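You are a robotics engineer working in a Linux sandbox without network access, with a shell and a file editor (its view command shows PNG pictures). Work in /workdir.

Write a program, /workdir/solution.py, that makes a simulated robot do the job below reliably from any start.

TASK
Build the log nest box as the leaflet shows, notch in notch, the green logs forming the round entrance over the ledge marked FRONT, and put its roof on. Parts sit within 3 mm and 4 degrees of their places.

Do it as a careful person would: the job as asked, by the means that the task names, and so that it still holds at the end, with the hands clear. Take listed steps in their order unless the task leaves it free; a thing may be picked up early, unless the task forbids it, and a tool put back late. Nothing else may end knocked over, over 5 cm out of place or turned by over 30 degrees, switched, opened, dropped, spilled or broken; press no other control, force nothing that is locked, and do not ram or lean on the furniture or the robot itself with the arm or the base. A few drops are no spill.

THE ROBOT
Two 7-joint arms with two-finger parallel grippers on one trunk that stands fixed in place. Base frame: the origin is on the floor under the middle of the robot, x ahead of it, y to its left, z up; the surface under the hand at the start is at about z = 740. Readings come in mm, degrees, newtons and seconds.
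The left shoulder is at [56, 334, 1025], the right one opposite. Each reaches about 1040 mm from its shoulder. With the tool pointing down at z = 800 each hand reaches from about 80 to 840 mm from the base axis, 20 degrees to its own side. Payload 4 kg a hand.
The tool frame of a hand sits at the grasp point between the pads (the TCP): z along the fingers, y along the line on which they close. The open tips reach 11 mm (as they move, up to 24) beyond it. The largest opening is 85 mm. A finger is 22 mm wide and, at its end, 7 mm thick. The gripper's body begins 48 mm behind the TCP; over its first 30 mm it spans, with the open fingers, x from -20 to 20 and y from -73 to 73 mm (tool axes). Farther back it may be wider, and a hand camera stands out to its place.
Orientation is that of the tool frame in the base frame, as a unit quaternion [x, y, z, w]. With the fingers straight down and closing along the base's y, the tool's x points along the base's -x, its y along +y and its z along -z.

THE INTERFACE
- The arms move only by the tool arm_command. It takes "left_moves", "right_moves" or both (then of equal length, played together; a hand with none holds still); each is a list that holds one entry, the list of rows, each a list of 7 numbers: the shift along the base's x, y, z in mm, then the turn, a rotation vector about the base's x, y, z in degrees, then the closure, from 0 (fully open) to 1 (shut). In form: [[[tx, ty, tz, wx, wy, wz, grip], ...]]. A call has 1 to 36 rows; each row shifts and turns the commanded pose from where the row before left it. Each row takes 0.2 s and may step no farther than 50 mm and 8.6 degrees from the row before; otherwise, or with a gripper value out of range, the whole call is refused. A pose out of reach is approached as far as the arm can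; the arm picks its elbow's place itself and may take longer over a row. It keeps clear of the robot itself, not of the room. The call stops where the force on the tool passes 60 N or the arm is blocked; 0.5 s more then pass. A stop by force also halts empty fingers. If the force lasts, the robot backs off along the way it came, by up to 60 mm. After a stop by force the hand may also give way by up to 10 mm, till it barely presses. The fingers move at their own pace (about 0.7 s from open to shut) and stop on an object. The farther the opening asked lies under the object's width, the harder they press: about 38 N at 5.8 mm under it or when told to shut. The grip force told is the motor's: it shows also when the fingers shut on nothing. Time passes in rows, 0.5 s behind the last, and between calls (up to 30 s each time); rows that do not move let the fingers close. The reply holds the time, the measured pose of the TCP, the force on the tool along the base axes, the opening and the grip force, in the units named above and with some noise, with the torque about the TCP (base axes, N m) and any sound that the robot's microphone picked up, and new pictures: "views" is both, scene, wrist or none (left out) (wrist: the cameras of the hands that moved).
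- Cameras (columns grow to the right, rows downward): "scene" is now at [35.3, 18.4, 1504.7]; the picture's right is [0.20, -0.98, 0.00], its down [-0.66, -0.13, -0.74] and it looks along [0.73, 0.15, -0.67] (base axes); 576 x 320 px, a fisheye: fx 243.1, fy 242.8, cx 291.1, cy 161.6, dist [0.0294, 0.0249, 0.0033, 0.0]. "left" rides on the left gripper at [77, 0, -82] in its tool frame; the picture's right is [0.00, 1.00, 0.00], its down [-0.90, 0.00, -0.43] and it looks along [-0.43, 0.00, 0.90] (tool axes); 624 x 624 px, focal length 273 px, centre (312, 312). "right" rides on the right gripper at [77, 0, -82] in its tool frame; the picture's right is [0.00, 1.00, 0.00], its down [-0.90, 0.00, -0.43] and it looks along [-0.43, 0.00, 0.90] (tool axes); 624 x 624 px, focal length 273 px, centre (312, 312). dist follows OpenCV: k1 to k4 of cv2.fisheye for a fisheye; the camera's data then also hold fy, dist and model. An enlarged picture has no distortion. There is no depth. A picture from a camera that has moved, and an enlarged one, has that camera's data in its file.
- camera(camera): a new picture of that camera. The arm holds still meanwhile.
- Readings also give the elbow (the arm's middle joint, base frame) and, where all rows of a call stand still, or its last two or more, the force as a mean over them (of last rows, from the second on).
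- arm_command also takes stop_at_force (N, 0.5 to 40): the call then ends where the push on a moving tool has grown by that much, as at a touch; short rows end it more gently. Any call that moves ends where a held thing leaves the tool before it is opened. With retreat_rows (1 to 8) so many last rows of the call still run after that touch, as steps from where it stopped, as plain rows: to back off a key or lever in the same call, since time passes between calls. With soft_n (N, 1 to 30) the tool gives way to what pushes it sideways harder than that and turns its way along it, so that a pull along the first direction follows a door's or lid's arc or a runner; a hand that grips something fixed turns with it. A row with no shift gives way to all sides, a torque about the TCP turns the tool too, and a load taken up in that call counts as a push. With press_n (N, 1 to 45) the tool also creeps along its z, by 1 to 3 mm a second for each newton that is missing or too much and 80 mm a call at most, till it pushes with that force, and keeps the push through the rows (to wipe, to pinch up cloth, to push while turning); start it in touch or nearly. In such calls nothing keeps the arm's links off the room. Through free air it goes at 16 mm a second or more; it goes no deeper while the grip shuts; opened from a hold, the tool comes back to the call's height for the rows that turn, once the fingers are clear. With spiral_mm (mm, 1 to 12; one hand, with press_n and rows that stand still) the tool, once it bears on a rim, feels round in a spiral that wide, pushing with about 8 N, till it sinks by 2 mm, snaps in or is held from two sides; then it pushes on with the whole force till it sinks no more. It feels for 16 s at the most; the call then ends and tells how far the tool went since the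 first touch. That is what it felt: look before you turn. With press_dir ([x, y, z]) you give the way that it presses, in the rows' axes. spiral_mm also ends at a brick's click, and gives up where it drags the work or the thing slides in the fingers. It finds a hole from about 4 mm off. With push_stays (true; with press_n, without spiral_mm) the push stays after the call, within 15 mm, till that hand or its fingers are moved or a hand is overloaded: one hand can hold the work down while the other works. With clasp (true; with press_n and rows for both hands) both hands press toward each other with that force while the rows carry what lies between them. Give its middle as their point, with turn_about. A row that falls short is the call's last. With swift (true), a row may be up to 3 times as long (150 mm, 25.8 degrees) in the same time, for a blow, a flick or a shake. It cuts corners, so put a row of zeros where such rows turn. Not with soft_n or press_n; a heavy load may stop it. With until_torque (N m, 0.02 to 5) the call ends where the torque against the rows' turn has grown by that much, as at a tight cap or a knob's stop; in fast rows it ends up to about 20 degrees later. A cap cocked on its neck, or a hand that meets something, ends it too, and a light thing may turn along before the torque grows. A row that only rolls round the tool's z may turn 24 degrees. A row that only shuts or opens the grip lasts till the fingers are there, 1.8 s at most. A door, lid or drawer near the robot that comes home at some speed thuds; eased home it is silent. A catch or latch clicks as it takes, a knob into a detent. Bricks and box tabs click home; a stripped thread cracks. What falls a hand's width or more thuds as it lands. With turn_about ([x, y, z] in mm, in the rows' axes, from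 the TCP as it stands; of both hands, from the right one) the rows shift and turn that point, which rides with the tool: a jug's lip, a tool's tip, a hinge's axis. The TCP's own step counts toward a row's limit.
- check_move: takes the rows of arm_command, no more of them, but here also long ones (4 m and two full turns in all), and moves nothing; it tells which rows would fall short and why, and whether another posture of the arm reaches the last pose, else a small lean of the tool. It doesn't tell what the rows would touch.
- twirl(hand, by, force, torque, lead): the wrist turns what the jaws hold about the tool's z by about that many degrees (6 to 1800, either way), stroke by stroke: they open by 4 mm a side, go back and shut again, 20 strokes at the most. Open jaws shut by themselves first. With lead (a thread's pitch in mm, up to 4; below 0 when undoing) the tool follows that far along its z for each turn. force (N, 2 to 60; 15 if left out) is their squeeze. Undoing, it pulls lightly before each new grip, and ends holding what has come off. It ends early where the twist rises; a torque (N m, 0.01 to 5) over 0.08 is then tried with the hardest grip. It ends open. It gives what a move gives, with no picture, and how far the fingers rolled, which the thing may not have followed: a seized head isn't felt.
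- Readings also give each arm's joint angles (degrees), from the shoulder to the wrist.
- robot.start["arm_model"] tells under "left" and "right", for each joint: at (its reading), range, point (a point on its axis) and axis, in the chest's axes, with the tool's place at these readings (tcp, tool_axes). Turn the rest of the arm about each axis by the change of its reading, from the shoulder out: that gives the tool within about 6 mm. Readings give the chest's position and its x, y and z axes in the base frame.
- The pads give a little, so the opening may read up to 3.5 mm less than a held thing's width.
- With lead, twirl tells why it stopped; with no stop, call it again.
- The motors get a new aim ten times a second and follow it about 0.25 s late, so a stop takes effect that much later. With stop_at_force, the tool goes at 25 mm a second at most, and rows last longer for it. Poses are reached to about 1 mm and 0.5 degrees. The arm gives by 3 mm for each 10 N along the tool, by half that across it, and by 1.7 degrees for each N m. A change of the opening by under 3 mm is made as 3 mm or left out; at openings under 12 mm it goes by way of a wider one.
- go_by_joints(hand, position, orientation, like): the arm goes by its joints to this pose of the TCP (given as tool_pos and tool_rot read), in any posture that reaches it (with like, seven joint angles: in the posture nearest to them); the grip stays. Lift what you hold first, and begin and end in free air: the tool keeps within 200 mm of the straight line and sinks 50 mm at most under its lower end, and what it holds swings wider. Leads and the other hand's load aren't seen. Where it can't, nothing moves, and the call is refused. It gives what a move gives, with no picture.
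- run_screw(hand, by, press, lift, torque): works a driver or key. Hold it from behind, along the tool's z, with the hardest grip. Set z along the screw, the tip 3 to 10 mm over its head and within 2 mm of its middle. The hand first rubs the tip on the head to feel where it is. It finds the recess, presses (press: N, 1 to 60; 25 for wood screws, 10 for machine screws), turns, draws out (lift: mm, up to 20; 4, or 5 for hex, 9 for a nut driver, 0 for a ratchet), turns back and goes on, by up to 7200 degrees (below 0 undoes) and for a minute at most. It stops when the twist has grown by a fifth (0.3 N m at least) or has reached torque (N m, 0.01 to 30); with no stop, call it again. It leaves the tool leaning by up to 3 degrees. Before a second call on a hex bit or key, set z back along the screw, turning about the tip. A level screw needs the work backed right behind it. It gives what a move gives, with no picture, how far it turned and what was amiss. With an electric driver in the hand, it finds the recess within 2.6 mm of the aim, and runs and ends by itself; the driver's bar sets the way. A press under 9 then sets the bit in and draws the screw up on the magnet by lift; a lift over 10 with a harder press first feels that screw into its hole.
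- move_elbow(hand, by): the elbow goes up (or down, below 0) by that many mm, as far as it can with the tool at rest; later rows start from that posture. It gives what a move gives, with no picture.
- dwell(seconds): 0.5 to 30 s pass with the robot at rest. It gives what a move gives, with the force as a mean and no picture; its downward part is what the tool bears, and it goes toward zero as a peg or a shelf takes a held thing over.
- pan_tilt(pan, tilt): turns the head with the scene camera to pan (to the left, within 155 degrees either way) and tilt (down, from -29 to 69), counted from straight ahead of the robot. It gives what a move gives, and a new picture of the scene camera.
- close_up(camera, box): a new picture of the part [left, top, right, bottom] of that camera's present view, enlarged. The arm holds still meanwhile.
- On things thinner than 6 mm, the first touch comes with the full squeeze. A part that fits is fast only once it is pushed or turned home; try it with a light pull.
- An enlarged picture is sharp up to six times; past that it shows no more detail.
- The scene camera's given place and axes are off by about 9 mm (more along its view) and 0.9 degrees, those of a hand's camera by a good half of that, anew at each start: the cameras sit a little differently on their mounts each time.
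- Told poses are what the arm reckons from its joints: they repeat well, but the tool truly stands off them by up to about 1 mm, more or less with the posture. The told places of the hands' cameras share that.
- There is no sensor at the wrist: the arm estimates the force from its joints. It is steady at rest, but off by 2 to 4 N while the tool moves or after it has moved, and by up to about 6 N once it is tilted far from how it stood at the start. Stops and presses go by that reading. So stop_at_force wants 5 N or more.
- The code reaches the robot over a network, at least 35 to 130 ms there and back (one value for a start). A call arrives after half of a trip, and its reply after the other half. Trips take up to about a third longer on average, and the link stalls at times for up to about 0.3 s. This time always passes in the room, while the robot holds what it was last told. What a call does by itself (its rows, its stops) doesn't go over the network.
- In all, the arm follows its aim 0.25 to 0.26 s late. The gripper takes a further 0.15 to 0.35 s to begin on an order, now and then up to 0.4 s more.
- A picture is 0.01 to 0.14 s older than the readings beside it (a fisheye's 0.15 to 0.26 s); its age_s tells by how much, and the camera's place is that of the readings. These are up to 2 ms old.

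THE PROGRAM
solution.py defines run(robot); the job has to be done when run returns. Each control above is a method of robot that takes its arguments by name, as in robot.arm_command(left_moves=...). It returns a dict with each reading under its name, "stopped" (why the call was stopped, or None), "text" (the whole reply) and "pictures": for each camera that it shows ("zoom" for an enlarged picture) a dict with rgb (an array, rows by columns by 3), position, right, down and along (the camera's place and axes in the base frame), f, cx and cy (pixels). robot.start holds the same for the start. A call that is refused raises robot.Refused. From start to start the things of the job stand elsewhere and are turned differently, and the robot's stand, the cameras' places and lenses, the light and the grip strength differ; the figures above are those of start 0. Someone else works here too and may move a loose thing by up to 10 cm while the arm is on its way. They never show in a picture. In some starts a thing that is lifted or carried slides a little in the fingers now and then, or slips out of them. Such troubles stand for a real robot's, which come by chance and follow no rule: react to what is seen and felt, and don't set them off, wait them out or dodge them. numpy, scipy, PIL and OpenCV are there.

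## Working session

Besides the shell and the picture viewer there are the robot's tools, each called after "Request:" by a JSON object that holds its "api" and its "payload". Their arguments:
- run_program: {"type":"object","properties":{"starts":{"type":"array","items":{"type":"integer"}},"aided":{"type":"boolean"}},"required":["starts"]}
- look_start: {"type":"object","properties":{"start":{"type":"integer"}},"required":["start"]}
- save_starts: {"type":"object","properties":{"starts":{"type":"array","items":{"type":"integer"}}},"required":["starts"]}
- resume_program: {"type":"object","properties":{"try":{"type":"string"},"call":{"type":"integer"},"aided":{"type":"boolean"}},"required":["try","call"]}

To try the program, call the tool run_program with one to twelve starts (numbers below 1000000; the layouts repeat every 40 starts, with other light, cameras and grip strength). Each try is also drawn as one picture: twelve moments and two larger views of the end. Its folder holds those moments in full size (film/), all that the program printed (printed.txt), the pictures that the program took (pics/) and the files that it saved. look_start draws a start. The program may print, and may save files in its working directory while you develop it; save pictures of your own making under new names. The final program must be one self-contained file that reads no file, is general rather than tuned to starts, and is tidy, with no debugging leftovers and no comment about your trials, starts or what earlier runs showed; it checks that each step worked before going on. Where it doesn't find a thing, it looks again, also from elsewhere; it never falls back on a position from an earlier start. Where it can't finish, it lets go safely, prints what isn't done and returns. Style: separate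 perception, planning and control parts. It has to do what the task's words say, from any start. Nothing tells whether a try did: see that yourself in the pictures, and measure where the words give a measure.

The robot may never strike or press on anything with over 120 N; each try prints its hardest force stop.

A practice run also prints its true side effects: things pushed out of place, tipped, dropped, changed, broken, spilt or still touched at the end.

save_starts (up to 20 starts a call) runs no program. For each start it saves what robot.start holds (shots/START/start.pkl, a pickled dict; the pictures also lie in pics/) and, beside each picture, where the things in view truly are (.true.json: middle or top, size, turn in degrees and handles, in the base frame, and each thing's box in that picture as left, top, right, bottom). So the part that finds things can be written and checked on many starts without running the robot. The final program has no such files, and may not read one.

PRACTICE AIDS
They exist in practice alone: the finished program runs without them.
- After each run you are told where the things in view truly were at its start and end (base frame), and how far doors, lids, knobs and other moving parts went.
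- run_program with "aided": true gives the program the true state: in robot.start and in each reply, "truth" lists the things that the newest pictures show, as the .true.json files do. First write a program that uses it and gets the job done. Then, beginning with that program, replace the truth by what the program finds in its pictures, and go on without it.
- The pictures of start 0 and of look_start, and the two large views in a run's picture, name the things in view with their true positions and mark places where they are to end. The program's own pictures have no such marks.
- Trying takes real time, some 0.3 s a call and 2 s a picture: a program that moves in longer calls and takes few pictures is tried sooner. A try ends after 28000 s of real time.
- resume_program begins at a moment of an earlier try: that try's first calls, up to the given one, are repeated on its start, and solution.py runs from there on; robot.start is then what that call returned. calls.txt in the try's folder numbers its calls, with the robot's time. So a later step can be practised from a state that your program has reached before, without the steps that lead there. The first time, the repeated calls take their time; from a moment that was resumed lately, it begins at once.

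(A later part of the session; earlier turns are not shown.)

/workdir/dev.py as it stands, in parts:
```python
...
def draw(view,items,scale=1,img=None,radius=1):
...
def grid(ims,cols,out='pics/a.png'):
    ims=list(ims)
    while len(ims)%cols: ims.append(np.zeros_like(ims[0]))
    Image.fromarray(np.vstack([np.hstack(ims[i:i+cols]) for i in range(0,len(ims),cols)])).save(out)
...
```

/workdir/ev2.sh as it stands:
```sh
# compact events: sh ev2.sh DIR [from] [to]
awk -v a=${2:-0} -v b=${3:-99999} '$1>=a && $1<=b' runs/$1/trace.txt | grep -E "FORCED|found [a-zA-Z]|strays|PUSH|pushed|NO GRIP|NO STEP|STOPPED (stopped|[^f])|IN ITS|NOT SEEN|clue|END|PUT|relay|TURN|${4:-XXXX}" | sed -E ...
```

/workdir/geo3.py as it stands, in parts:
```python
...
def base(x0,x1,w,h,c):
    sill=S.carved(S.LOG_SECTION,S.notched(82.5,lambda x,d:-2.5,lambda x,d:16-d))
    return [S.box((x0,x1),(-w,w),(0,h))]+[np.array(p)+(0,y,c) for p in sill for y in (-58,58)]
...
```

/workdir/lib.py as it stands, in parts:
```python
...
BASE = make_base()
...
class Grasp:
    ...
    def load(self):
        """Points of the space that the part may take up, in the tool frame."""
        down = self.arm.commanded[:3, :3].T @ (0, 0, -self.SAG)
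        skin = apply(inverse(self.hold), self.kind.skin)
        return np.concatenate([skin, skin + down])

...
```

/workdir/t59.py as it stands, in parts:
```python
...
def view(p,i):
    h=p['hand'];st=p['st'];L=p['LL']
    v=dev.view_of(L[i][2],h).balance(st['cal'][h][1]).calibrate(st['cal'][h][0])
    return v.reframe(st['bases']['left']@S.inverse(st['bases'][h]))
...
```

```bash
cd /workdir; grep -h UNFLIP runs/024_*/trace.txt; for d in runs/024_*; do echo $d; sh ev2.sh ${d#runs/} 0 99999 "DROPPED" 110 | cut -c1-110 | grep -v STOPPED; done; python3 t57.py 024_start7; head -3 runs/024_start7/trace.txt; python3 - <<'E'
import pickle
L=pickle.load(open('/workdir/runs/024_start7/log.pkl','rb'))
last=None
for i,e in enumerate(L):
    t=e[2].get('truth') or [];t=t['things'] if isinstance(t,dict) else t
    for x in t:
        if 'floor' in x['name'] or 'base' in x['name']:
            v=(x['name'],x['centre'],x['yaw'])
            if v!=last: print(i,v)
            last=v
E
```

```text
2 UNFLIP left [-11.8  13.8   1.5  93.6  -0.1  72.8  13.3] [-0.6 -0.2  0.   0.2  0.2 -0. ]
3 UNFLIP right [-12.   13.7   1.1  93.7   0.   72.5  13.1] [ 0.4  0.4  0.1 -0.3 -0.1  0. ]
2 UNFLIP left [-12.4  13.8   1.1  93.7  -0.3  72.6  13.6] [-0.3  0.  -0.3 -0.1 -0.  -0.1]
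runs/024_start120
51 DROPPED at [669.2 177.8 847.7]
67 strays WALLFLAT [688 220 752] [-21 -0] -2 r2749.85
67 PUSH WALLFLAT left [687.5 220.2 752.2] [-2 -0 180] [686.3 187.3 785.3] [687.8 227.2 785.3] [688.6 250.1 752
70 pushed False [0.6 0.2 0.2 0.1 0.1 0.1] [0.4 -3.3 -1.5]
87 found WALLFLAT [688 222 750] [0 -0] -2 r0.86 missing []
87 TURN WALLFLAT left [688.2 221.8 750 ] [-1.9 20 180 ] [69.6 -0 18.9] 48.0 [695.7 135 844.5]
119 found wall [576 -440 756] [-0 -0] -30 r0.79 missing []
164 DROPPED at [709 414.7 819.1]
180 found WALLFLAT [712 393 750] [0 -0] 10 r0.89 missing []
180 TURN WALLFLAT left [711.7 392.7 750 ] [9.9 0 180 ] [30 0 16.5] 48.0 [645.7 -90 846.2]
239 PUT BACK
258 found up [556 -49 756] [-0 -0] -12 r0.84 missing []
280 DROPPED at [531.2 -44 818.9]
296 found GREENFLAT [559 -33 750] [0 0] 173 r0.85 missing []
296 TURN GREENFLAT right [559.5 -33.1 750 ] [-7.2 10 180 ] [32.3 0 18 ] 48.0 [645.7 360 804.4]
330 DROPPED at [593.4 341.7 856.7]
346 found WALLFLAT [568 434 750] [0 0] 3 r0.91 missing []
346 TURN WALLFLAT left [567.6 434 750 ] [2.6 -0 180 ] [30 0 16.5] 48.0 [645.7 360 796 ]
458 END 401 MB 97 s cpu
runs/024_start121
41 found wall [805 215 756] [-0 0] -7 r0.78 missing []
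188 DROPPED at [503.9 -262.1 820.3]
205 found WALLFLAT [529 -278 750] [0 0] -2 r0.69 missing []
205 relay gable right [540.4 -308.5 756 ] [-1.4 0 180 ] [0 -0 34] 36.0 [544.2 -160.3 756 ]
214 TURN WALLFLAT right [529.1 -277.7 750 ] [-1.7 -0 180 ] [30 0 16.5] 48.0 [544.8 360 796 ]
268 END 373 MB 63 s cpu
runs/024_start122
203 END 368 MB 44 s cpu
runs/024_start123
150 DROPPED at [608.2 -120 928.1]
166 strays GREENFLAT [587 -100 750] [-0 -0] -8 r2016.85
166 TURN GREENFLAT right [587.5 -100 750 ] [-7.9 10 180 ] [-32.3 -0 18 ] 48.0 [694.6 270 802.6]
238 END 368 MB 62 s cpu
runs/024_start124
228 END 366 MB 46 s cpu
runs/024_start125
50 found wall [560 323 756] [-0 0] -2 r0.74 missing []
155 relay wall left [560.1 322.7 756 ] [-2 -0 180] [-73 0 15] 36.0 [686.1 249.8 756 ]
195 relay wall right [576.2 -373.2 756 ] [1 0 180] [73 -0 15] 36.0 [595.5 -260.1 756 ]
242 END 368 MB 52 s cpu
runs/024_start7
63 strays wall [662 366 756] [-0 0] 5 r2088.65
112 found wall [758 121 756] [0 0] 2 r0.78 missing []
155 relay up left [694.8 -224.4 756 ] [4.9 38 180 ] [-81.6 0 16.7] 36.0 [804.5 110.1 756 ]
189 NOT SEEN IN SLOT
248 NOT SEEN IN SLOT
264 relay wall right [585.1 -411.2 756 ] [0.4 -0 180 ] [27 0 15] 36.0 [595 -250.2 756 ]
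310 END 368 MB 71 s cpu
runs/024_start80
160 PUT BACK
244 END 368 MB 47 s cpu
runs/024_start7
  2, back wall lo r   92 T hover [-0.1  0.7] set [ 1.2  0.7] bias [ 0.8 -2.7]
  2, front wall l l  -90   hover [ 0.5  0.6] set [ 0.4 -0.0] bias [ 0.6 -1.0]
  3, left wall lo l   -0   hover [-0.8 -0.7] set [-0.1 -0.4] bias [ 2.1  0.4]
  3, right wall l r    0   hover [ 0.2  0.2] set [ 0.9  0.7] bias [-0.9 -1.7]
  4, back wall lo r   93   hover [ 0.5  1.1] set [ 1.1  0.7] bias [-0.1 -2.7]
  4, front wall l l  -90   hover [-0.4 -0.5] set [-0.1 -0.1] bias [ 1.1 -0.9]
  5, left wall lo l    0 T hover [-0.2 -0.3] set [ 0.4  0.1] bias [ 1.6 -0.1]
  5, right wall l r    0   hover [ 0.4  0.2] set [ 0.7 -0.1] bias [-0.7 -0.9]
  6, back wall lo r   93   hover [ 0.3  0.5] set [ 0.7  0.2] bias [ 0.3 -3.2]
  6, front green  l  -90   hover [-1.9  0.4] set [-0.8  0.2] bias [ 1.8 -1.2]
  7, left wall lo l    0   hover [-0.2  0.3] set [ 1.3 -0.5] bias [ 0.7  0.5]
  7, right wall l r   -0   hover [-0.5  0.3] set [ 0.4 -0.1] bias [-0.4 -0.9]
  8, back wall lo r   93   hover [ 0.3  0.4] set [ 0.7 -0.1] bias [ 0.3 -2.9]
  8, front green  r   90   hover [-1.0  1.1] set [-0.4  0.0] bias [ 0.4 -3.0]
  9, left wall lo l   -0   hover [ 0.1 -0.5] set [ 0.6 -0.1] bias [ 1.4  0.1]
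  9, right wall l r    0   hover [-0.5  0.7] set [ 0.3 -0.1] bias [-0.3 -0.9]
hoverdev [0.18, 0.12] [0.56, 0.65]
dev [0.38, -0.21] [0.4, 0.55]
err [-0.88, -0.54] [1.66, 0.65]
3 UNFLIP right [-12.   13.7   1.1  93.7   0.   72.5  13.1] [ 0.4  0.4  0.1 -0.3 -0.1  0. ]
13 left [ 0.2  2.5  4.9 -0.3 -0.6  0.1] [ 714.8 -100.   737.7] 0.08
24 right [ 3.6 -1.5 -0.7  0.5  0.3 -0. ] [ 715.6 -101.1  739.7] -0.01
```

```bash
cd /workdir && cat t58.py t59.py rp.py; sed -n 1,150p src/3_perception.py; sed -n '/^def calibrate/,$p' src/3_perception.py
```

```text
from t57 import *
import collections
for d in sorted(glob.glob(f'runs/{sys.argv[1]}*')):
    G=collections.defaultdict(list);P=list(placements(d))
    for p in P: G[p['hand'][0],int(round(p['yaw']/90))].append(p)
    st=P[0]['st'];print(d,{h[0]:(b[:2,3]-P[0]['true'][:2,3]) for h,b in st['bases'].items()},{h[0]:np.array(np.median(o)) for h,o in st['off'].items() if o})
    for k in sorted(G):
        print('   ',k,'mean',np.mean([(p['R']@p['err'])[:2] for p in G[k]],0),' '.join(('T' if p['touched'] else '')+str((p['R']@p['err'])[:2]) for p in G[k]))
from t57 import *
import collections,dev,pickle
def view(p,i):
    h=p['hand'];st=p['st'];L=p['LL']
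    v=dev.view_of(L[i][2],h).balance(st['cal'][h][1]).calibrate(st['cal'][h][0])
    return v.reframe(st['bases']['left']@S.inverse(st['bases'][h]))
def boxfit(v,parts,obst,prior=(2,2,.01,.01,.01,.01),radii=(4,3)):
    base=obst[0].pose
    def moved(x): return base@S.twist(x)@S.inverse(base)
    sights=[(v,q.kind.shape,S.shapes_of([o for o in obst if o is not q])) for q in parts]
    return S.fit(sights,lambda x:[S.inverse(v.camera)@moved(x)@q.pose for q in parts],np.zeros(6),prior,radii,False)
if __name__=='__main__':
  out=[]
  for d in sorted(glob.glob(f'runs/{sys.argv[1]}*')):
    G=collections.defaultdict(list);P=list(placements(d));LL=dev.load_log(d);base=P[0]['st']['bases']['left']
    fin=[S.Part(S.BASE,base)]+[S.Part(s.kind,base@s.pose) for s in S.leaflet()];names=[s.name for s in S.leaflet()]
    for p in P:
        p['LL']=LL;n=names.index(p['slot'].name)+1
        if p['touched']: continue
        v=view(p,min(i for i in range(p['call']+2,p['call']+9) if LL[i][2]['pictures']));hv=view(p,p['hover'])
        p['b']=boxfit(v,fin[:1],fin[:n+1])[:2];p['bz']=boxfit(v,fin[:1],fin[:n+1],(2,2,2,.01,.01,.01))[:3]
        p['a']=boxfit(v,fin[:n],fin[:n+1])[:2];p['az']=boxfit(v,fin[:n],fin[:n+1],(2,2,2,.01,.01,.01))[:3]
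        p['self']=boxfit(v,fin[n:n+1],fin[:n+1],(2,2,2,.01,.01,.01))[:3]
        p['e']=(p['R']@p['err'])[:2];p['n']=n
        G[p['hand'][0],int(round(p['yaw']/90))].append(p)
        out.append({k:p[k] for k in ('b','bz','a','az','e','n','self','run','hand','yaw','looks','dev','R')})
    print(d)
    for k in sorted(G):
        print('   ',k,len(G[k]),*[f"{f} {np.mean([p[f] for p in G[k]],0)}" for f in ('e','b','bz','a','az','self')])
  pickle.dump(out,open('o.pkl','wb'))
"""replay helpers: rebuild views of a run"""
import re, sys, pickle, numpy as np, cv2, dev, lib as S
from PIL import Image
def calib(d):
    out={}
    for l in open(d+'/trace.txt'):
        m=re.match(r'\d+ (left|right) \[(.*?)\] \[(.*?)\] (\S+)',l)
        if m: out[m[1]]=(np.array(m[2].split(),float),np.array(m[3].split(),float),float(m[4]))
    return out
class Run:
    def __init__(s,d):
        s.d=d;s.L=dev.load_log(d);s.cal=calib(d);s.tint={}
        for h in ('left','right'):
            s.tint[h]=np.median([dev.view_of(s.L[i][2],h).table_tint() for i in s.idx(h)[:5]],axis=0)
        s.base=S.Part(S.BASE,S.frame((*s.cal['left'][1][:2],740),s.cal['left'][2]))
    def idx(s,h,a=1,b=10**6): return [i for i,e in enumerate(s.L) if a<=i<=b and h in e[2]['pictures']]
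    def view(s,i,h=None,cal=True):
        h=h or [c for c in s.L[i][2]['pictures'] if c!='scene'][0]
        v=dev.view_of(s.L[i][2],h).balance(s.tint[h]);v.call=i;v.hand=h
        return v.calibrate(s.cal[h][0]).reframe(s.base.pose@S.inverse(S.frame((*s.cal[h][1][:2],740),s.cal[h][2]))) if cal else v
    def views(s,a,b): return [s.view(i) for i in range(a,b+1) if s.L[i][2]['pictures']]
    def built(s,n): return [s.base]+[S.Part(sl.kind,s.base.pose@sl.pose) for sl in S.leaflet()[:n]]
# ======================================================================================
# Perception
# ======================================================================================

class View:
    """A picture of a hand camera, with the places of the camera and the gripper."""

    def __init__(self, picture, tool, opening):
        self.rgb = np.ascontiguousarray(picture["rgb"], np.uint8)
        self.focal, self.centre = picture["f"], np.array([picture["cx"], picture["cy"]]) - 0.5
        axes = np.array([picture["right"], picture["down"], picture["along"]], float).T
        self.told = np.eye(4)
        self.told[:3, :3] = Rotation.from_matrix(axes).as_matrix()
        self.told[:3, 3] = picture["position"]
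        self.camera = self.told
        self.tool, self.gripper = tool, Solid(gripper_pieces(opening))
        red, green, blue = np.moveaxis(cv2.GaussianBlur(np.float32(self.rgb), (0, 0), 0.7) + 10, 2, 0)
        glare = ((red - 235) / 25).clip(0, 1) * (green / red).clip(0, 1) ** 4
        self.warmth = np.log((red + green) / (2 * blue)) + 0.4 * glare
        self.redness = np.log(red / green) + 0.3 * glare

    def table_tint(self):
        """The warmth and redness of the table top, which is the bluest thing in sight."""
        rows = slice(len(self.rgb) // 2)
        warmth, redness = self.warmth[rows], self.redness[rows]
        table = warmth < np.percentile(warmth, 25)
        return np.array([np.median(warmth[table]), np.median(redness[table])])

    def balance(self, tint):
        """Takes out the colour cast, so that the table's tint reads 0."""
        self.warmth -= tint[0]
        self.redness -= tint[1]
        return self

    def calibrate(self, mount_error):
        self.camera = self.told @ twist(mount_error)
        return self

    def reframe(self, correction):
        self.told, self.camera, self.tool = (correction @ pose for pose in (self.told, self.camera, self.tool))
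        return self

    def pixels(self, in_camera):
        return self.focal * in_camera[..., :2] / in_camera[..., 2:].clip(1.0) + self.centre

    def sees(self, points, obstacles=(), border=6):
        """Which points lie in the picture, clear of the gripper and of (solid, pose) obstacles."""
        in_camera = apply(inverse(self.camera), points)
        pixels = self.pixels(in_camera)
        size = np.array(self.rgb.shape[1::-1])
        seen = (in_camera[:, 2] > 20) & (pixels > border).all(axis=1) & (pixels < size - border).all(axis=1)
        for solid, pose, margin in [(self.gripper, self.tool, 1.5)] + [(*o, -0.3) for o in obstacles]:
            local = inverse(pose)
            seen[seen] = ~solid.hides(apply(local, self.camera[:3, 3]), apply(local, points[seen]), margin)
        return seen


def sample(image, pixels):
    flat = pixels.reshape(len(pixels), -1, 2).astype(np.float32)
    values = cv2.remap(image, flat, None, cv2.INTER_LINEAR, borderMode=cv2.BORDER_REPLICATE)
    return values.reshape(pixels.shape[:-1] + image.shape[2:])


class EdgeProbe:
    """The visible edge points of a shape in a view, and how edge-like the picture is across them."""

    def __init__(self, view, shape, pose, obstacles, radius, outline_only=False):
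        eye = apply(inverse(pose), view.camera[:3, 3])
        sight = shape.points - eye
        sight -= shape.tangents * (sight * shape.tangents).sum(axis=1, keepdims=True)
        sight /= np.linalg.norm(sight, axis=1, keepdims=True)
        outline = np.abs((sight * shape.inward).sum(axis=1)) < np.cos(shape.half_angle)
        keep = outline if outline_only else outline | (np.abs(shape.half_angle - np.pi / 2) > 0.35)
        keep = np.flatnonzero(keep)
        keep = keep[view.sees(apply(pose, shape.points[keep]), [(shape, pose), *obstacles])]
        self.view = view
        self.points, self.outline = shape.points[keep], outline[keep]
        self.lengthwise = np.abs(shape.tangents[keep, 0]) > 0.7
        self.offsets = np.arange(-radius, radius + 0.01, 0.5)
        if not len(keep):
            self.strength = self.step = self.inside = np.zeros((0, len(self.offsets)))
            self.pixels = self.normals = np.zeros((0, 2))
            return
        relative = inverse(view.camera) @ pose
        self.pixels = view.pixels(apply(relative, self.points))
        along = view.pixels(apply(relative, self.points + shape.tangents[keep])) - self.pixels
        along /= np.linalg.norm(along, axis=1, keepdims=True) + 1e-9
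        self.normals = along[:, ::-1] * [1, -1]
        inward = view.pixels(apply(relative, self.points + shape.inward[keep])) - self.pixels
        self.normals *= np.where((self.normals * inward).sum(axis=1) > 0, -1, 1)[:, None]
        wide = np.arange(-radius - 2.5, radius + 2.51, 0.5)
        grid = (self.pixels[:, None, None] + wide[:, None, None] * self.normals[:, None, None]
                + np.array([-1.5, 0, 1.5])[:, None] * along[:, None, None])
        colour = sample(view.rgb, grid).mean(axis=2, dtype=np.float32)
        warm = sample(view.warmth, grid).mean(axis=2).clip(0.12, 0.47)
        change = np.linalg.norm(colour[:, 6:-4] - colour[:, 4:-6], axis=2)
        self.strength = change / (colour[:, 5:-5].mean(axis=2) + 60)
        self.step = ((warm[:, :-10] - warm[:, 10:]) / 0.35).clip(0, 1) * self.outline[:, None]
        self.inside = (warm[:, :-10] - 0.12) / 0.35

    def shift(self, relative):
        """How far each point lies across its edge for another pose of the shape in the camera."""
        return ((self.view.pixels(apply(relative, self.points)) - self.pixels) * self.normals).sum(axis=-1)

    def nearest_edges(self, shift, spread, against_table):
        """For each point, the offset of the edge near shift, and how much it can be trusted."""
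        if against_table:
            evidence = np.minimum(self.strength, 0.6) ** 2 * (0.15 + self.step)
        else:
            evidence = np.minimum(self.strength, 0.25) ** 2 * (0.05 + self.inside)
        evidence = evidence * np.exp(-0.5 * ((self.offsets - shift[:, None]) / spread) ** 2)
        total = evidence.sum(axis=1)
        return (evidence @ self.offsets + 1e-9 * shift) / (total + 1e-9), total / (total + 0.01 * spread)

    def hits(self):
        """For each point, from 0 to 1, how well it lies on an edge with wood or green behind it."""
        near = np.abs(self.offsets) <= self.offsets[-1] / 3 + 0.01
        peak = self.strength[:, near].max(axis=1)
        sharp = peak / (self.strength[:, ~near].max(axis=1) + 1e-6)
        return (peak / 0.06).clip(0, 1) * ((sharp - 0.7) / 0.3).clip(0, 1) * self.inside[:, near].max(axis=1)


def fit(sights, place, start, prior, radii, against_table=True):
    """Finds the parameters x at which shapes' edges lie best on the pictures' edges.

    sights are (view, shape, obstacles); place(x) gives each sight's pose in its camera's frame;
    prior is how far each parameter is expected to lie from its start.
    """
    start, prior = np.array(start, float), np.array(prior, float)
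    x = start.copy()
    for radius in radii:
        poses = place(x)
        probes = [EdgeProbe(view, shape, view.camera @ pose, obstacles, radius, outline_only=radius > 6)
                  for (view, shape, obstacles), pose in zip(sights, poses)]
        slopes = np.array([np.concatenate([p.shift(q) for p, q in zip(probes, place(x + 0.01 * unit))]) / 0.01
                           for unit in np.eye(len(x))]).T
        bounds = np.cumsum([len(p.points) for p in probes])[:-1]
        change = np.zeros(len(x))
        for spread in np.geomspace(radius / 1.6, max(radius / 4, 0.8), 10):
            found = [probe.nearest_edges(shift, spread, against_table)
                     for probe, shift in zip(probes, np.split(slopes @ change, bounds))]
            offsets, weights = (np.concatenate(column) for column in zip(*found))
            weighted = slopes.T * weights / 4.0
            change = np.linalg.solve(weighted @ slopes + np.diag(prior ** -2.0),
                                     weighted @ offsets - (x - start) / prior ** 2)
        x += change
    return x


def shapes_of(parts):
def calibrate(views, base):
    """A hand camera's mount error and the base's pose, from views of the base; None if too few bear them out."""
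    def base_pose(x):
        return frame(base[:3, 3] + x[6:9], heading(base) + x[9])

    def place(x):
        return [inverse(view.told @ twist(x[:6])) @ base_pose(x) for view in clear]

    def misfit(x):
        gaps = [apply(pose, corners) - apply(clear[view], corners) for pose, view in zip(place(x), clear)]
        return np.concatenate([np.ravel(gaps), 2 * x / prior])

    corners, prior = BASE.shape.points[::40], np.array([6, 6, 6, 0.7, 0.7, 0.7, 15, 15, 2, 3])
    x, clear = np.zeros(10), {}
    for _ in range(2):
        for view in (view.calibrate(x[:6]) for view in views if view not in clear):
            pose = locate([view], BASE, base_pose(x), [], (15, 15, 10, 1, 1, 2), (20, 14, 9, 5, 3))
            if (support([view], BASE, pose, []) or 0.0) > 0.6:
                clear[view] = inverse(view.camera) @ pose
        x = least_squares(misfit, x, loss="soft_l1").x
    if len(clear) < 5:
        return None
    x = fit([(view, BASE.shape, []) for view in clear], place, x, prior, (5, 3, 3))
    return x[:6], base_pose(x)
```

```bash
cd /workdir && (time python3 t59.py "024_start[71]*" 2>&1 | cut -c1-200) 2>&1 | head -70; cat dev.py | head -50
```

```text
runs/024_start120
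    ('l', -1) 3 e [ 1.63  1.77] b [ 0.43  0.47] bz [ 0.28  0.47 -0.64] a [ 0.91  0.02] az [ 0.65  0.09 -0.73] self [ 0.92  0.75 -0.61]
    ('l', 0) 4 e [-0.33  0.25] b [-0.06  0.70] bz [-0.11  0.52  0.08] a [-0.13  0.84] az [-0.23  0.70 -0.53] self [-0.08  0.57 -0.49]
    ('r', 0) 2 e [-0.35  0.65] b [ 0.74 -0.26] bz [ 0.74 -0.34  0.35] a [ 0.37 -0.28] az [ 0.37 -0.20 -0.20] self [ 0.48 -0.23  0.34]
    ('r', 1) 3 e [-1.30 -0.10] b [-0.40  1.25] bz [-0.31  1.25  0.17] a [-0.36  1.03] az [-0.33  1.04 -0.17] self [-1.10  0.12  1.02]
runs/024_start121
    ('l', -1) 4 e [ 0.82 -1.50] b [ 0.94 -0.11] bz [ 0.72 -0.08 -0.97] a [ 0.77 -0.26] az [ 0.58 -0.21 -1.01] self [ 0.44 -0.73 -0.94]
    ('l', 0) 7 e [ 0.10 -0.44] b [ 0.55  0.20] bz [ 0.52  0.28  0.01] a [ 0.64  0.10] az [ 0.51  0.19 -1.11] self [ 0.24 -0.05 -0.94]
    ('r', 0) 1 e [-1.10 -0.60] b [ 0.10 -0.58] bz [ 0.07 -0.60  0.35] a [ 1.16  0.10] az [ 1.26  0.30 -0.55] self [-0.18  0.56  0.69]
    ('r', 1) 4 e [ 0.50  0.30] b [-0.82  0.60] bz [-0.76  0.60 -0.32] a [ 0.41 -0.18] az [ 0.58 -0.12 -0.98] self [ 0.94  0.20 -0.80]
runs/024_start122
    ('l', -1) 7 e [ 0.79  0.14] b [ 0.22 -0.31] bz [ 0.01 -0.40 -1.11] a [ 0.14  0.06] az [ 0.21 -0.07 -1.66] self [ 0.03  0.18 -0.73]
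    ('l', 0) 7 e [ 0.66 -0.70] b [ 0.67  0.05] bz [ 0.49  0.18 -0.96] a [ 0.64  0.07] az [ 0.57  0.22 -1.61] self [ 0.73  0.00 -1.52]
    ('r', 1) 1 e [-1.10  0.20] b [-0.71  0.61] bz [-0.78  0.60 -0.62] a [-1.74  0.58] az [-1.33  0.60 -1.01] self [-1.54 -0.47 -1.11]
runs/024_start123
    ('l', -1) 4 e [-0.05 -0.55] b [-0.01 -0.76] bz [-0.19 -0.69 -1.35] a [-0.41 -0.37] az [-0.06 -0.46 -1.48] self [-0.06 -0.55 -1.45]
    ('l', 0) 7 e [ 0.40 -0.14] b [ 0.25  0.15] bz [ 0.25  0.09 -0.53] a [ 0.36  0.46] az [ 0.29  0.30 -1.29] self [ 0.59  0.35 -1.39]
    ('r', 0) 1 e [ 0.00 -0.60] b [ 0.67 -0.62] bz [ 0.67 -0.63  0.05] a [ 0.18 -0.37] az [ 0.08  0.04 -0.78] self [ 0.08 -0.95 -0.92]
    ('r', 1) 4 e [ 0.27  0.25] b [ 0.43  0.23] bz [ 0.35  0.26 -0.31] a [ 1.04  0.18] az [ 0.99  0.28 -0.61] self [ 1.16  0.35 -0.44]
runs/024_start124
    ('l', -1) 7 e [ 0.71 -0.40] b [ 0.57  0.05] bz [ 0.37  0.06 -0.64] a [ 0.52  0.06] az [ 0.43  0.08 -1.58] self [ 0.45 -0.04 -1.31]
    ('l', 0) 7 e [ 0.70 -0.30] b [ 0.31  0.20] bz [ 0.31  0.10 -0.05] a [ 0.35 -0.05] az [ 0.23  0.13 -1.41] self [ 0.39  0.13 -1.35]
runs/024_start125
    ('l', -1) 2 e [-0.20 -1.10] b [-0.50 -0.66] bz [-0.58 -0.29 -1.63] a [-1.14 -0.35] az [-0.61 -0.17 -1.28] self [-0.18 -0.59 -0.83]
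    ('l', 0) 3 e [-0.47 -0.83] b [ 0.27  0.37] bz [ 0.25  0.25 -0.39] a [-0.05  0.11] az [-0.07  0.08 -0.73] self [ 0.25 -0.34 -0.61]
    ('r', 0) 4 e [ 0.25 -0.12] b [-0.03 -0.30] bz [-0.03 -0.24 -0.17] a [-0.09 -0.19] az [-0.10 -0.11 -0.92] self [ 0.26  0.09 -0.73]
    ('r', 1) 7 e [-1.94  1.10] b [ 0.20 -0.29] bz [ 0.04 -0.22 -0.41] a [-0.63 -0.01] az [-0.74  0.21 -1.36] self [-0.90  0.50 -0.63]
runs/024_start7
    ('l', -1) 3 e [ 1.17 -1.03] b [ 0.89  0.09] bz [ 0.58 -0.65 -2.67] a [-0.37 -0.81] az [ 0.67 -1.00 -2.37] self [ 0.83 -0.36 -2.47]
    ('l', 0) 3 e [ 1.40  0.33] b [ 0.10 -0.38] bz [ 0.28 -0.88 -1.14] a [ 0.44 -0.27] az [ 0.53 -1.06 -1.55] self [ 0.92  0.70  1.09]
    ('r', 0) 4 e [-0.57 -1.10] b [ 1.72 -0.70] bz [ 1.76 -0.59 -0.43] a [ 1.54 -0.67] az [ 1.50 -0.51 -0.31] self [ 0.24 -0.05 -0.50]
    ('r', 1) 4 e [ 0.22 -2.95] b [ 0.83 -0.51] bz [ 0.76 -0.50 -0.33] a [ 0.80 -1.27] az [ 0.67 -1.18 -0.32] self [-0.10 -1.89 -0.11]

real	0m27.208s
user	0m28.530s
sys	0m0.386s
import pickle,json,glob,numpy as np,cv2
from PIL import Image
from scipy.spatial.transform import Rotation as Rot
from scipy.optimize import least_squares
def load_run(d):
    out=[]
    for j in sorted(glob.glob(d+'/pics/*.json')):
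        if 'true' in j: continue
        p=json.load(open(j));p={k:(np.array(v) if isinstance(v,list) else v) for k,v in p.items()}
        p['rgb']=np.array(Image.open(j[:-5]+'.png').convert('RGB'));p['name']=j.split('/')[-1][:-5]
        out.append(p)
    return out
def pose(p,c):
    R=np.array([p['right'],p['down'],p['along']]).T
    U,_,V=np.linalg.svd(R);R=U@V
    return R@Rot.from_rotvec(np.radians(c[3:])).as_matrix(), p['position']+R@c[:3]
def project(p,c,P):
    R,t=pose(p,c);q=(P-t)@R
    return p['f']*q[...,:2]/q[...,2:]+[p['cx'],p['cy']]
def rays(p,c,uv):
    R,t=pose(p,c);uv=np.asarray(uv,float)
    d=np.concatenate([(uv-[p['cx'],p['cy']])/p['f'],np.ones(uv.shape[:-1]+(1,))],-1)@R.T
    return t,d/np.linalg.norm(d,axis=-1,keepdims=True)
def onplane(p,c,uv,n,d0):
    t,d=rays(p,c,uv);n=np.array(n,float);s=(d0-t@n)/(d@n);return t+d*s[...,None]
def draw(view,items,scale=1,img=None,radius=1):
    import lib as S
    im=view.rgb.astype(np.uint8) if img is None else img
    if scale!=1 and img is None: im=cv2.resize(im,None,fx=scale,fy=scale,interpolation=cv2.INTER_CUBIC)
    im=np.ascontiguousarray(im)
    for shape,pose,obs in items:
        p=S.EdgeProbe(view,shape,pose,obs,2)
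        for (u,v),o in zip(p.pixels,p.outline):
            cv2.circle(im,(int(round((u+0.5)*scale*16-8)),int(round((v+0.5)*scale*16-8))),int(radius*12),(255,0,255) if o else (0,255,255),-1,cv2.LINE_AA,4)
    return im
MOUNT=np.array([[0,-.9031,-.4294,77.2],[1,0,0,0],[0,-.4294,.9031,-81.3],[0,0,0,1]])
def mkview(p,opening=85):
    import lib as S
    v=S.View(p,None,opening);v.tool=v.told@np.linalg.inv(MOUNT);v.name=p.get('name');return v
def grid(ims,cols,out='pics/a.png'):
    ims=list(ims)
    while len(ims)%cols: ims.append(np.zeros_like(ims[0]))
    Image.fromarray(np.vstack([np.hstack(ims[i:i+cols]) for i in range(0,len(ims),cols)])).save(out)
def load_log(d):
    """list of (call index, name, kwargs, reply with rgb)"""
    L=pickle.load(open(d+'/log.pkl','rb'));files=[]
    for j in sorted(glob.glob(d+'/pics/*.json')):
        if 'true' in j: continue
        files.append((j,json.load(open(j))))
    used=set()
```

```bash
cd /workdir && python3 - <<'E'
import json,glob,collections
C=collections.Counter()
for f in glob.glob('shots/*/pics/*.true.json'):
    t=json.load(open(f));t=t['things'] if isinstance(t,dict) else t
    for x in t:
        if x['name'] not in('wall log','entrance log','gable','nest box roof'):
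            c=x.get('centre') or x.get('top')
            C[x['name'],str(c),str(x.get('size')),x.get('yaw')]+=1
for k in sorted(C,key=str): print(k,C[k])
print(json.load(open(f)).keys() if isinstance(json.load(open(f)),dict) else '')
E
python3 - <<'E'
import pickle,glob,collections
C=collections.Counter()
for d in sorted(glob.glob('/workdir/runs/02[14]_*')):
    L=pickle.load(open(d+'/log.pkl','rb'));s=[]
    for i,e in enumerate(L):
        t=e[2].get('truth') or [];t=t['things'] if isinstance(t,dict) else t
        for x in t:
            if x['name'] not in('wall log','entrance log','gable','nest box roof') and 'leaf' not in x['name']:
                v=(x['name'],x['centre'],x['yaw'])
                if not s or s[-1][1]!=v: s.append((i,v))
    print(d[-8:],s[:6])
E
```

```text
dict_keys(['time_s', 'things'])
_start80 []
_start83 []
_start85 []
_start87 []
_start89 []
_start90 []
_start92 []
_start94 []
start120 []
start121 []
start122 []
start123 []
start124 []
start125 []
4_start7 []
_start80 []
```

View /workdir/runs/024_start7/film.png

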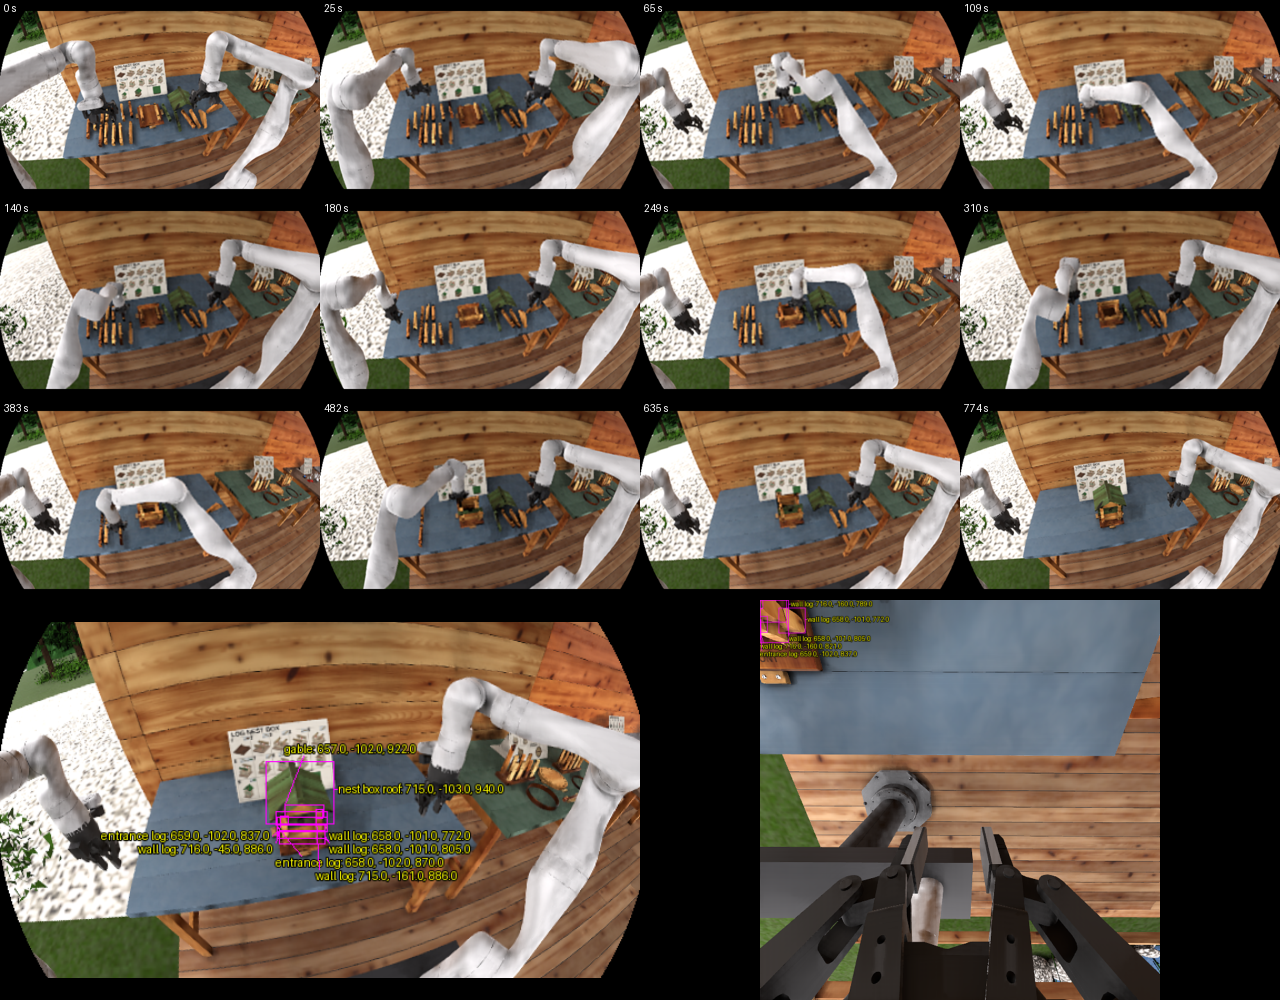

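```bash
cd /workdir && python3 - <<'E'
import pickle,glob,collections,json
C=collections.Counter()
for d in sorted(glob.glob('/workdir/runs/0*')):
    try: L=pickle.load(open(d+'/log.pkl','rb'))
    except: continue
    for i,e in enumerate(L):
        t=e[2].get('truth') or [];t=t['things'] if isinstance(t,dict) else t
        for x in t: C[x['name']]+=1
print(C)
C=collections.Counter()
for f in glob.glob('runs/*/pics/*.true.json')+glob.glob('start0/pics/*.true.json'):
    t=json.load(open(f));t=t['things'] if isinstance(t,dict) else t
    for x in t: C[x['name']]+=1
print(C)
E
grep -rl "floor" runs/*/printed.txt runs/*/*.txt 2>/dev/null | head; ls runs/024_start7/film; ls start0/pics
```

```text
Counter({'wall log': 70728, 'entrance log': 10134, 'gable': 206, 'nest box roof': 4})
Counter()
00_0s.png
01_25s.png
02_65s.png
03_109s.png
04_140s.png
05_180s.png
06_249s.png
07_310s.png
08_383s.png
09_482s.png
10_635s.png
11_774s.png
000_left.json
000_left.png
000_right.json
000_right.png
000_scene.json
000_scene.png
```

Request:
{"api": "look_start", "payload": {"start": 7}}

```text
time_s: 0.0
left_tool_pos: [439.9, 133.3, 1067.9]
left_tool_rot: [0.001, 1.0, 0.0, 0.0]
left_ft_force: [0.0, 0.0, 0.0]
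left_moment: [0.0, 0.0, 0.0]
left_gripper_width: 85.2
left_finger_force: 0.1
left_joint angles: [6.5, 18.8, -29.4, 82.4, 9.2, 81.2, 144.1]
left_elbow: [191.9, 321.1, 1424.0]
right_tool_pos: [434.8, -326.3, 1061.4]
right_tool_rot: [0.002, 1.0, -0.001, 0.001]
right_ft_force: [0.0, 0.0, 0.0]
right_moment: [0.0, 0.0, 0.0]
right_gripper_width: 85.2
right_finger_force: 0.1
right_joint angles: [123.3, -41.5, 78.0, 95.0, 40.7, 94.1, 134.2]
right_elbow: [219.1, -553.0, 1343.9]
chest position: [0.0, -0.1, 1024.8]
chest axes: [[1.0, -0.0004, 0.0], [0.0004, 1.0, 0.0], [0.0, 0.0, 1.0]]
head pan, tilt: [-14.2, 43.3]
pictures: runs/025_start7/pics/000_scene.png, runs/025_start7/pics/000_right.png, runs/025_start7/pics/000_left.png
```

```bash
cd /workdir && python3 - <<'E'
import pickle,glob,json
t=json.load(open(glob.glob('shots/7/pics/*scene*.true.json')[0]));print(t['things'][0]);print(len(t['things']))
for f in sorted(glob.glob('shots/*/pics/*.true.json')):
    t=json.load(open(f))['things']
    n=[x['name'] for x in t]
    if len(t)<16 and len(t)>0: print(f,len(t),set(n))
E
cat runs/025_start7/pics/000_scene.json | head -c 600; ls runs | head -30
```

```text
{'name': 'wall log', 'centre': [574.0, 53.0, 756.0], 'size': [165.0, 20.0, 32.0], 'yaw': -5.0, 'tilt': 0, 'foot_top_z': [740.0, 772.0], 'box': [231, 198, 239, 240]}
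16
{"position": [33.2, -22.7, 1502.5], "right": [-0.2465, -0.9691, 0.0], "down": [-0.6643, 0.169, -0.7281], "along": [0.7056, -0.1795, -0.6855], "f": 243.1, "cx": 291.1, "cy": 161.6, "fy": 242.8, "dist": [0.0294, 0.0249, 0.0033, 0.0], "model": "fisheye", "age_s": 0.187}002_start1
003_start0
004_start0
005_start0
006_start0
006_start15
006_start5
006_start7
007_start41
007_start42
007_start43
007_start44
007_start46
007_start48
008_start44
009_start0
009_start41
009_start42
009_start43
009_start45
009_start46
009_start47
009_start48
010_start0
010_start41
010_start42
010_start43
010_start45
010_start46
010_start47
```

View /workdir/runs/025_start7/pics/000_scene.png

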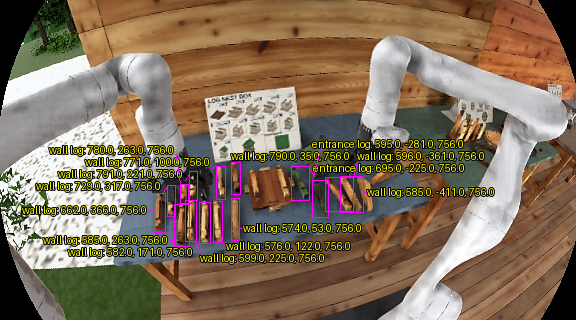

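```bash
cd /workdir && sed -E 's/ +/ /g' runs/024_start7/trace.txt | grep -E "check|set |borne|step|NOT" | cut -c1-110 | head -70; cat > t61.py <<'E'
import sys,rp,dev,lib as S,numpy as np
r=rp.Run('runs/024_start7')
print([ (i,list(r.L[i][2]['pictures'])) for i in range(1,25) if r.L[i][2]['pictures']])
ims=[dev.draw(r.view(i),[(S.BASE.shape,r.base.pose,[])],1,radius=.5) for i in (10,11,190,193)]
dev.grid(ims,2)
E
python3 t61.py
```

```text
24 step 2, back wall log wall right [788.9 34.5 756. ] [ 3.1 30. 180. ] [-7. 0. 17.3] 36.0 
31 set True [ 0.7 -1.2 7. -0.2 -0. -0.1] [-0.3 2.7 0.3]
32 borne [ 1.1 -0.7 5.8 -0.4 -0.4 0.1] [-5.7 1.4 13.3]
34 set False [ 0.8 -0.2 0.5 0.2 -0.1 0.1] [-0.8 2.1 2.4]
36 check [-0.7 0. -0.4 -0.5 0.4 -0. ] 0.74
36 step 2, front wall log wall left [769.5 99.4 756. ] [ 4.9 20. 180. ] [-4.8 -0. 17.3] 36.0 
44 set False [-0. -0.4 0.1 -0.1 0. 0.1] [-0.6 -2.2 3.3]
46 check [-0.5 -0.7 -1.9 2.3 0.9 0.1] 0.6
46 step 3, left wall log wall left [661.3 366.4 756. ] [ 5.1 10. 180. ] [-29.4 -0. 16.5] 36.0 
63 step 3, left wall log wall left [662.1 366.2 756. ] [ 5.1 10. 180. ] [-29.4 0. 16.5] 36.0 
70 set False [-0.1 -0.4 0.1 0.2 0. -0.2] [-0.4 -2.6 3.5]
72 check [ 1.1 0.3 -2.3 0.2 -0.2 -0.2] 0.7
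72 step 3, right wall log wall right [573.9 53.5 756. ] [ -4.7 10. 180. ] [-2.4 0. 16.5] 36.0 
80 set False [ 0.9 0.7 -0.3 -0. 0. 0.2] [0.7 0.5 1.6]
82 check [ 0.3 -0.2 -0.3 -0.2 -0.2 -0.1] 0.72
82 step 4, back wall log wall right [581.1 170.6 756. ] [ -2.2 38. 180. ] [-8.6 -0. 16.7] 36.0 
89 set False [ 0.7 -1.1 6.1 -0.1 -0.7 0.1] [-1.5 1.4 7.7]
90 borne [ 0.4 -1.2 3.9 -0.1 -1.9 -0. ] [-2.6 0.7 13.4]
92 set False [ 0.4 -0.6 0.9 -0.2 -0.8 0. ] [-1.2 1.3 3.5]
94 check [-1.5 1.2 0.2 -1.3 0.5 -0.1] 0.7
94 step 4, front wall log wall left [778.4 173. 756. ] [ 1.3 20. 180. ] [-4.8 0. 17.3] 36.0 
112 step 4, front wall log wall left [757.9 121.4 756. ] [ 1.7 20. 180. ] [-4.8 0. 17.3] 36.0 
119 set False [-0.1 0.1 0.1 0.1 -0. 0. ] [-1.3 -0.1 3.3]
121 check [-0.3 -0.9 -1.8 -1.7 0.7 0.2] 0.74
121 step 5, left wall log wall left [729.2 317.9 756. ] [ 3.6 20. 180. ] [-4.8 -0. 17.3] 36.0 
128 set True [ 0.4 0.1 6.8 -0. -0.3 0.1] [1.8 0.9 0.8]
129 borne [ 1. -0.1 6.4 -0.2 -0.8 0.1] [-2. 2.9 13.5]
131 set True [1. 0.1 7.4 0.1 0.1 0.2] [0.8 0.3 0.8]
132 borne [ 1.2 0.1 7. -0. -0.2 0.1] [-1.5 1.6 13.3]
134 set False [-0.1 -0.9 -0.5 -0. -0.3 0.1] [-0.9 -0.2 2.3]
136 check [ 0.6 -2.3 -2.1 -0.6 -0.4 0.3] 0.71
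136 step 5, right wall log wall right [575.6 122. 756. ] [ 0.5 10. 180. ] [-2.4 -0. 16.5] 36.0 
144 set False [ 0.7 -0.1 0.2 -0. 0.1 0. ] [-2.2 -1. 1.5]
146 check [-0.1 0.2 -0.3 -1.4 -0.6 -0. ] 0.78
146 step 6, back wall log wall right [599. 224.7 756. ] [ -0.2 38. 180. ] [-8.6 -0. 16.7] 27.0 
153 set False [ 0.2 -0.7 0.4 -0.2 0.1 0.1] [1. 2.5 2.7]
155 check [-2.2 -0.7 0.5 -1. 0.7 0.3] 0.64
163 set False [ 0.6 -0.6 -0.1 0. -0.1 -0. ] [ 0. -0.7 3.1]
165 step 6, front green log up left [804.5 110.1 756. ] [-60. 20. 180.] [-28.8 0. 17.3] 36.0 
172 set False [ 0.2 0.8 -0.1 0.4 0. -0. ] [0.5 0. 2. ]
174 check [-0.1 -0.6 -2.2 2. 0.4 -0.3] 0.69
174 step 7, left wall log wall left [789.5 221. 756. ] [ -1. 20. 180.] [-4.8 -0. 17.3] 31.0 
181 set False [ 1.3 -0.5 4.5 -0.2 -0.7 -0. ] [-1.4 1.4 4.9]
182 borne [ 1.7 -0.6 4.9 -0.6 -2.9 0.1] [-1.5 2. 13.6]
184 set True [ 0.6 -1.3 7.8 -0. -0.4 0.1] [ 1.1 -1.3 0.4]
185 borne [ 1.4 -1.1 3.8 -0.3 -3.4 0.1] [-2.7 2.4 13.1]
187 set False [ 0.1 0. 0.2 0. 0.1 -0.4] [1.7 0.2 1.4]
189 check [ 0.6 -1.4 -2.3 1. -0.7 -0.2] 0.72
189 NOT SEEN IN SLOT
205 check [ 0.1 -1.8 0.5 -0. 0.1 -0.6] 0.8
205 check [ 1.6 -0.3 0.3 -0.1 0.1 -0.1] 0.77
205 step 7, right wall log wall right [ 596.1 -360.7 756. ] [ 10. 10. 180.] [-2.4 0. 16.5] 36.0 
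212 set False [ 0.4 -0.1 0.1 -0.2 0. -0.3] [0.4 1.2 0.4]
214 check [ 0.9 -0.1 -0.4 0.6 0.1 -0.2] 0.71
214 step 8, back wall log wall right [585.7 263.3 756. ] [ -0.5 45. 180. ] [-9.9 0. 15.7] 36.0 
221 set False [-0.1 -0.7 0.4 0. 0.1 0. ] [-0.2 0.9 1.8]
223 check [-1.8 -0.5 -0.6 0.4 0.3 0.1] 0.71
223 step 8, front green log down right [ 595.2 -281. 756. ] [ -5.3 10. 180. ] [21.6 0. 16.5] 36.0 
230 set False [-0. 0.4 -0.1 -0.1 0. 0.1] [2.2 1.9 1.2]
232 check [-1.6 -0.1 0.6 -2.7 -0.2 -0. ] 0.68
232 step 9, left wall log wall left [779. 261.7 756. ] [ 1.6 20. 180. ] [-4.8 0. 17.3] 36.0 
240 set False [ 0.6 -0.1 7.6 0. -0.4 -0.3] [-0.8 2.3 8.7]
241 borne [ 2. 0. 6.9 0.1 -0.2 -0.4] [-0.8 3. 12.8]
243 set True [ 0.7 -0.4 7.5 0.2 -0.4 -0. ] [-0.2 0.2 1.7]
244 borne [ 1.9 -0.1 5.9 0.1 -0.8 -0.1] [-1.7 1.2 13. ]
246 set False [ 0.1 -0. -1. -0.2 -0.2 -0.1] [-1.1 -1.2 -1. ]
248 check [ 0.7 -0.9 -2.9 0.4 -0. 0. ] 0.68
248 NOT SEEN IN SLOT
264 check [-0.3 -2.3 0.7 -0.1 0.1 -0. ] 0.7
264 check [ 1.4 -0. 0.5 -1.1 0.2 0. ] 0.78
[(4, ['left']), (5, ['left']), (6, ['left']), (7, ['left']), (8, ['left']), (9, ['left']), (10, ['left']), (11, ['left']), (12, ['left']), (13, ['left']), (15, ['right']), (16, ['right']), (17, ['right']), (18, ['right']), (19, ['right']), (20, ['right']), (21, ['right']), (22, ['right']), (23, ['right']), (24, ['right'])]Traceback (most recent call last):
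  File "/workdir/t61.py", line 4, in <module>
    ims=[dev.draw(r.view(i),[(S.BASE.shape,r.base.pose,[])],1,radius=.5) for i in (10,11,190,193)]
                  ~~~~~~^^^
  File "/workdir/rp.py", line 18, in view
    h=h or [c for c in s.L[i][2]['pictures'] if c!='scene'][0]
           ~~~~~~~~~~~~~~~~~~~~~~~~~~~~~~~~~~~~~~~~~~~~~~~~^^^
IndexError: list index out of range
```

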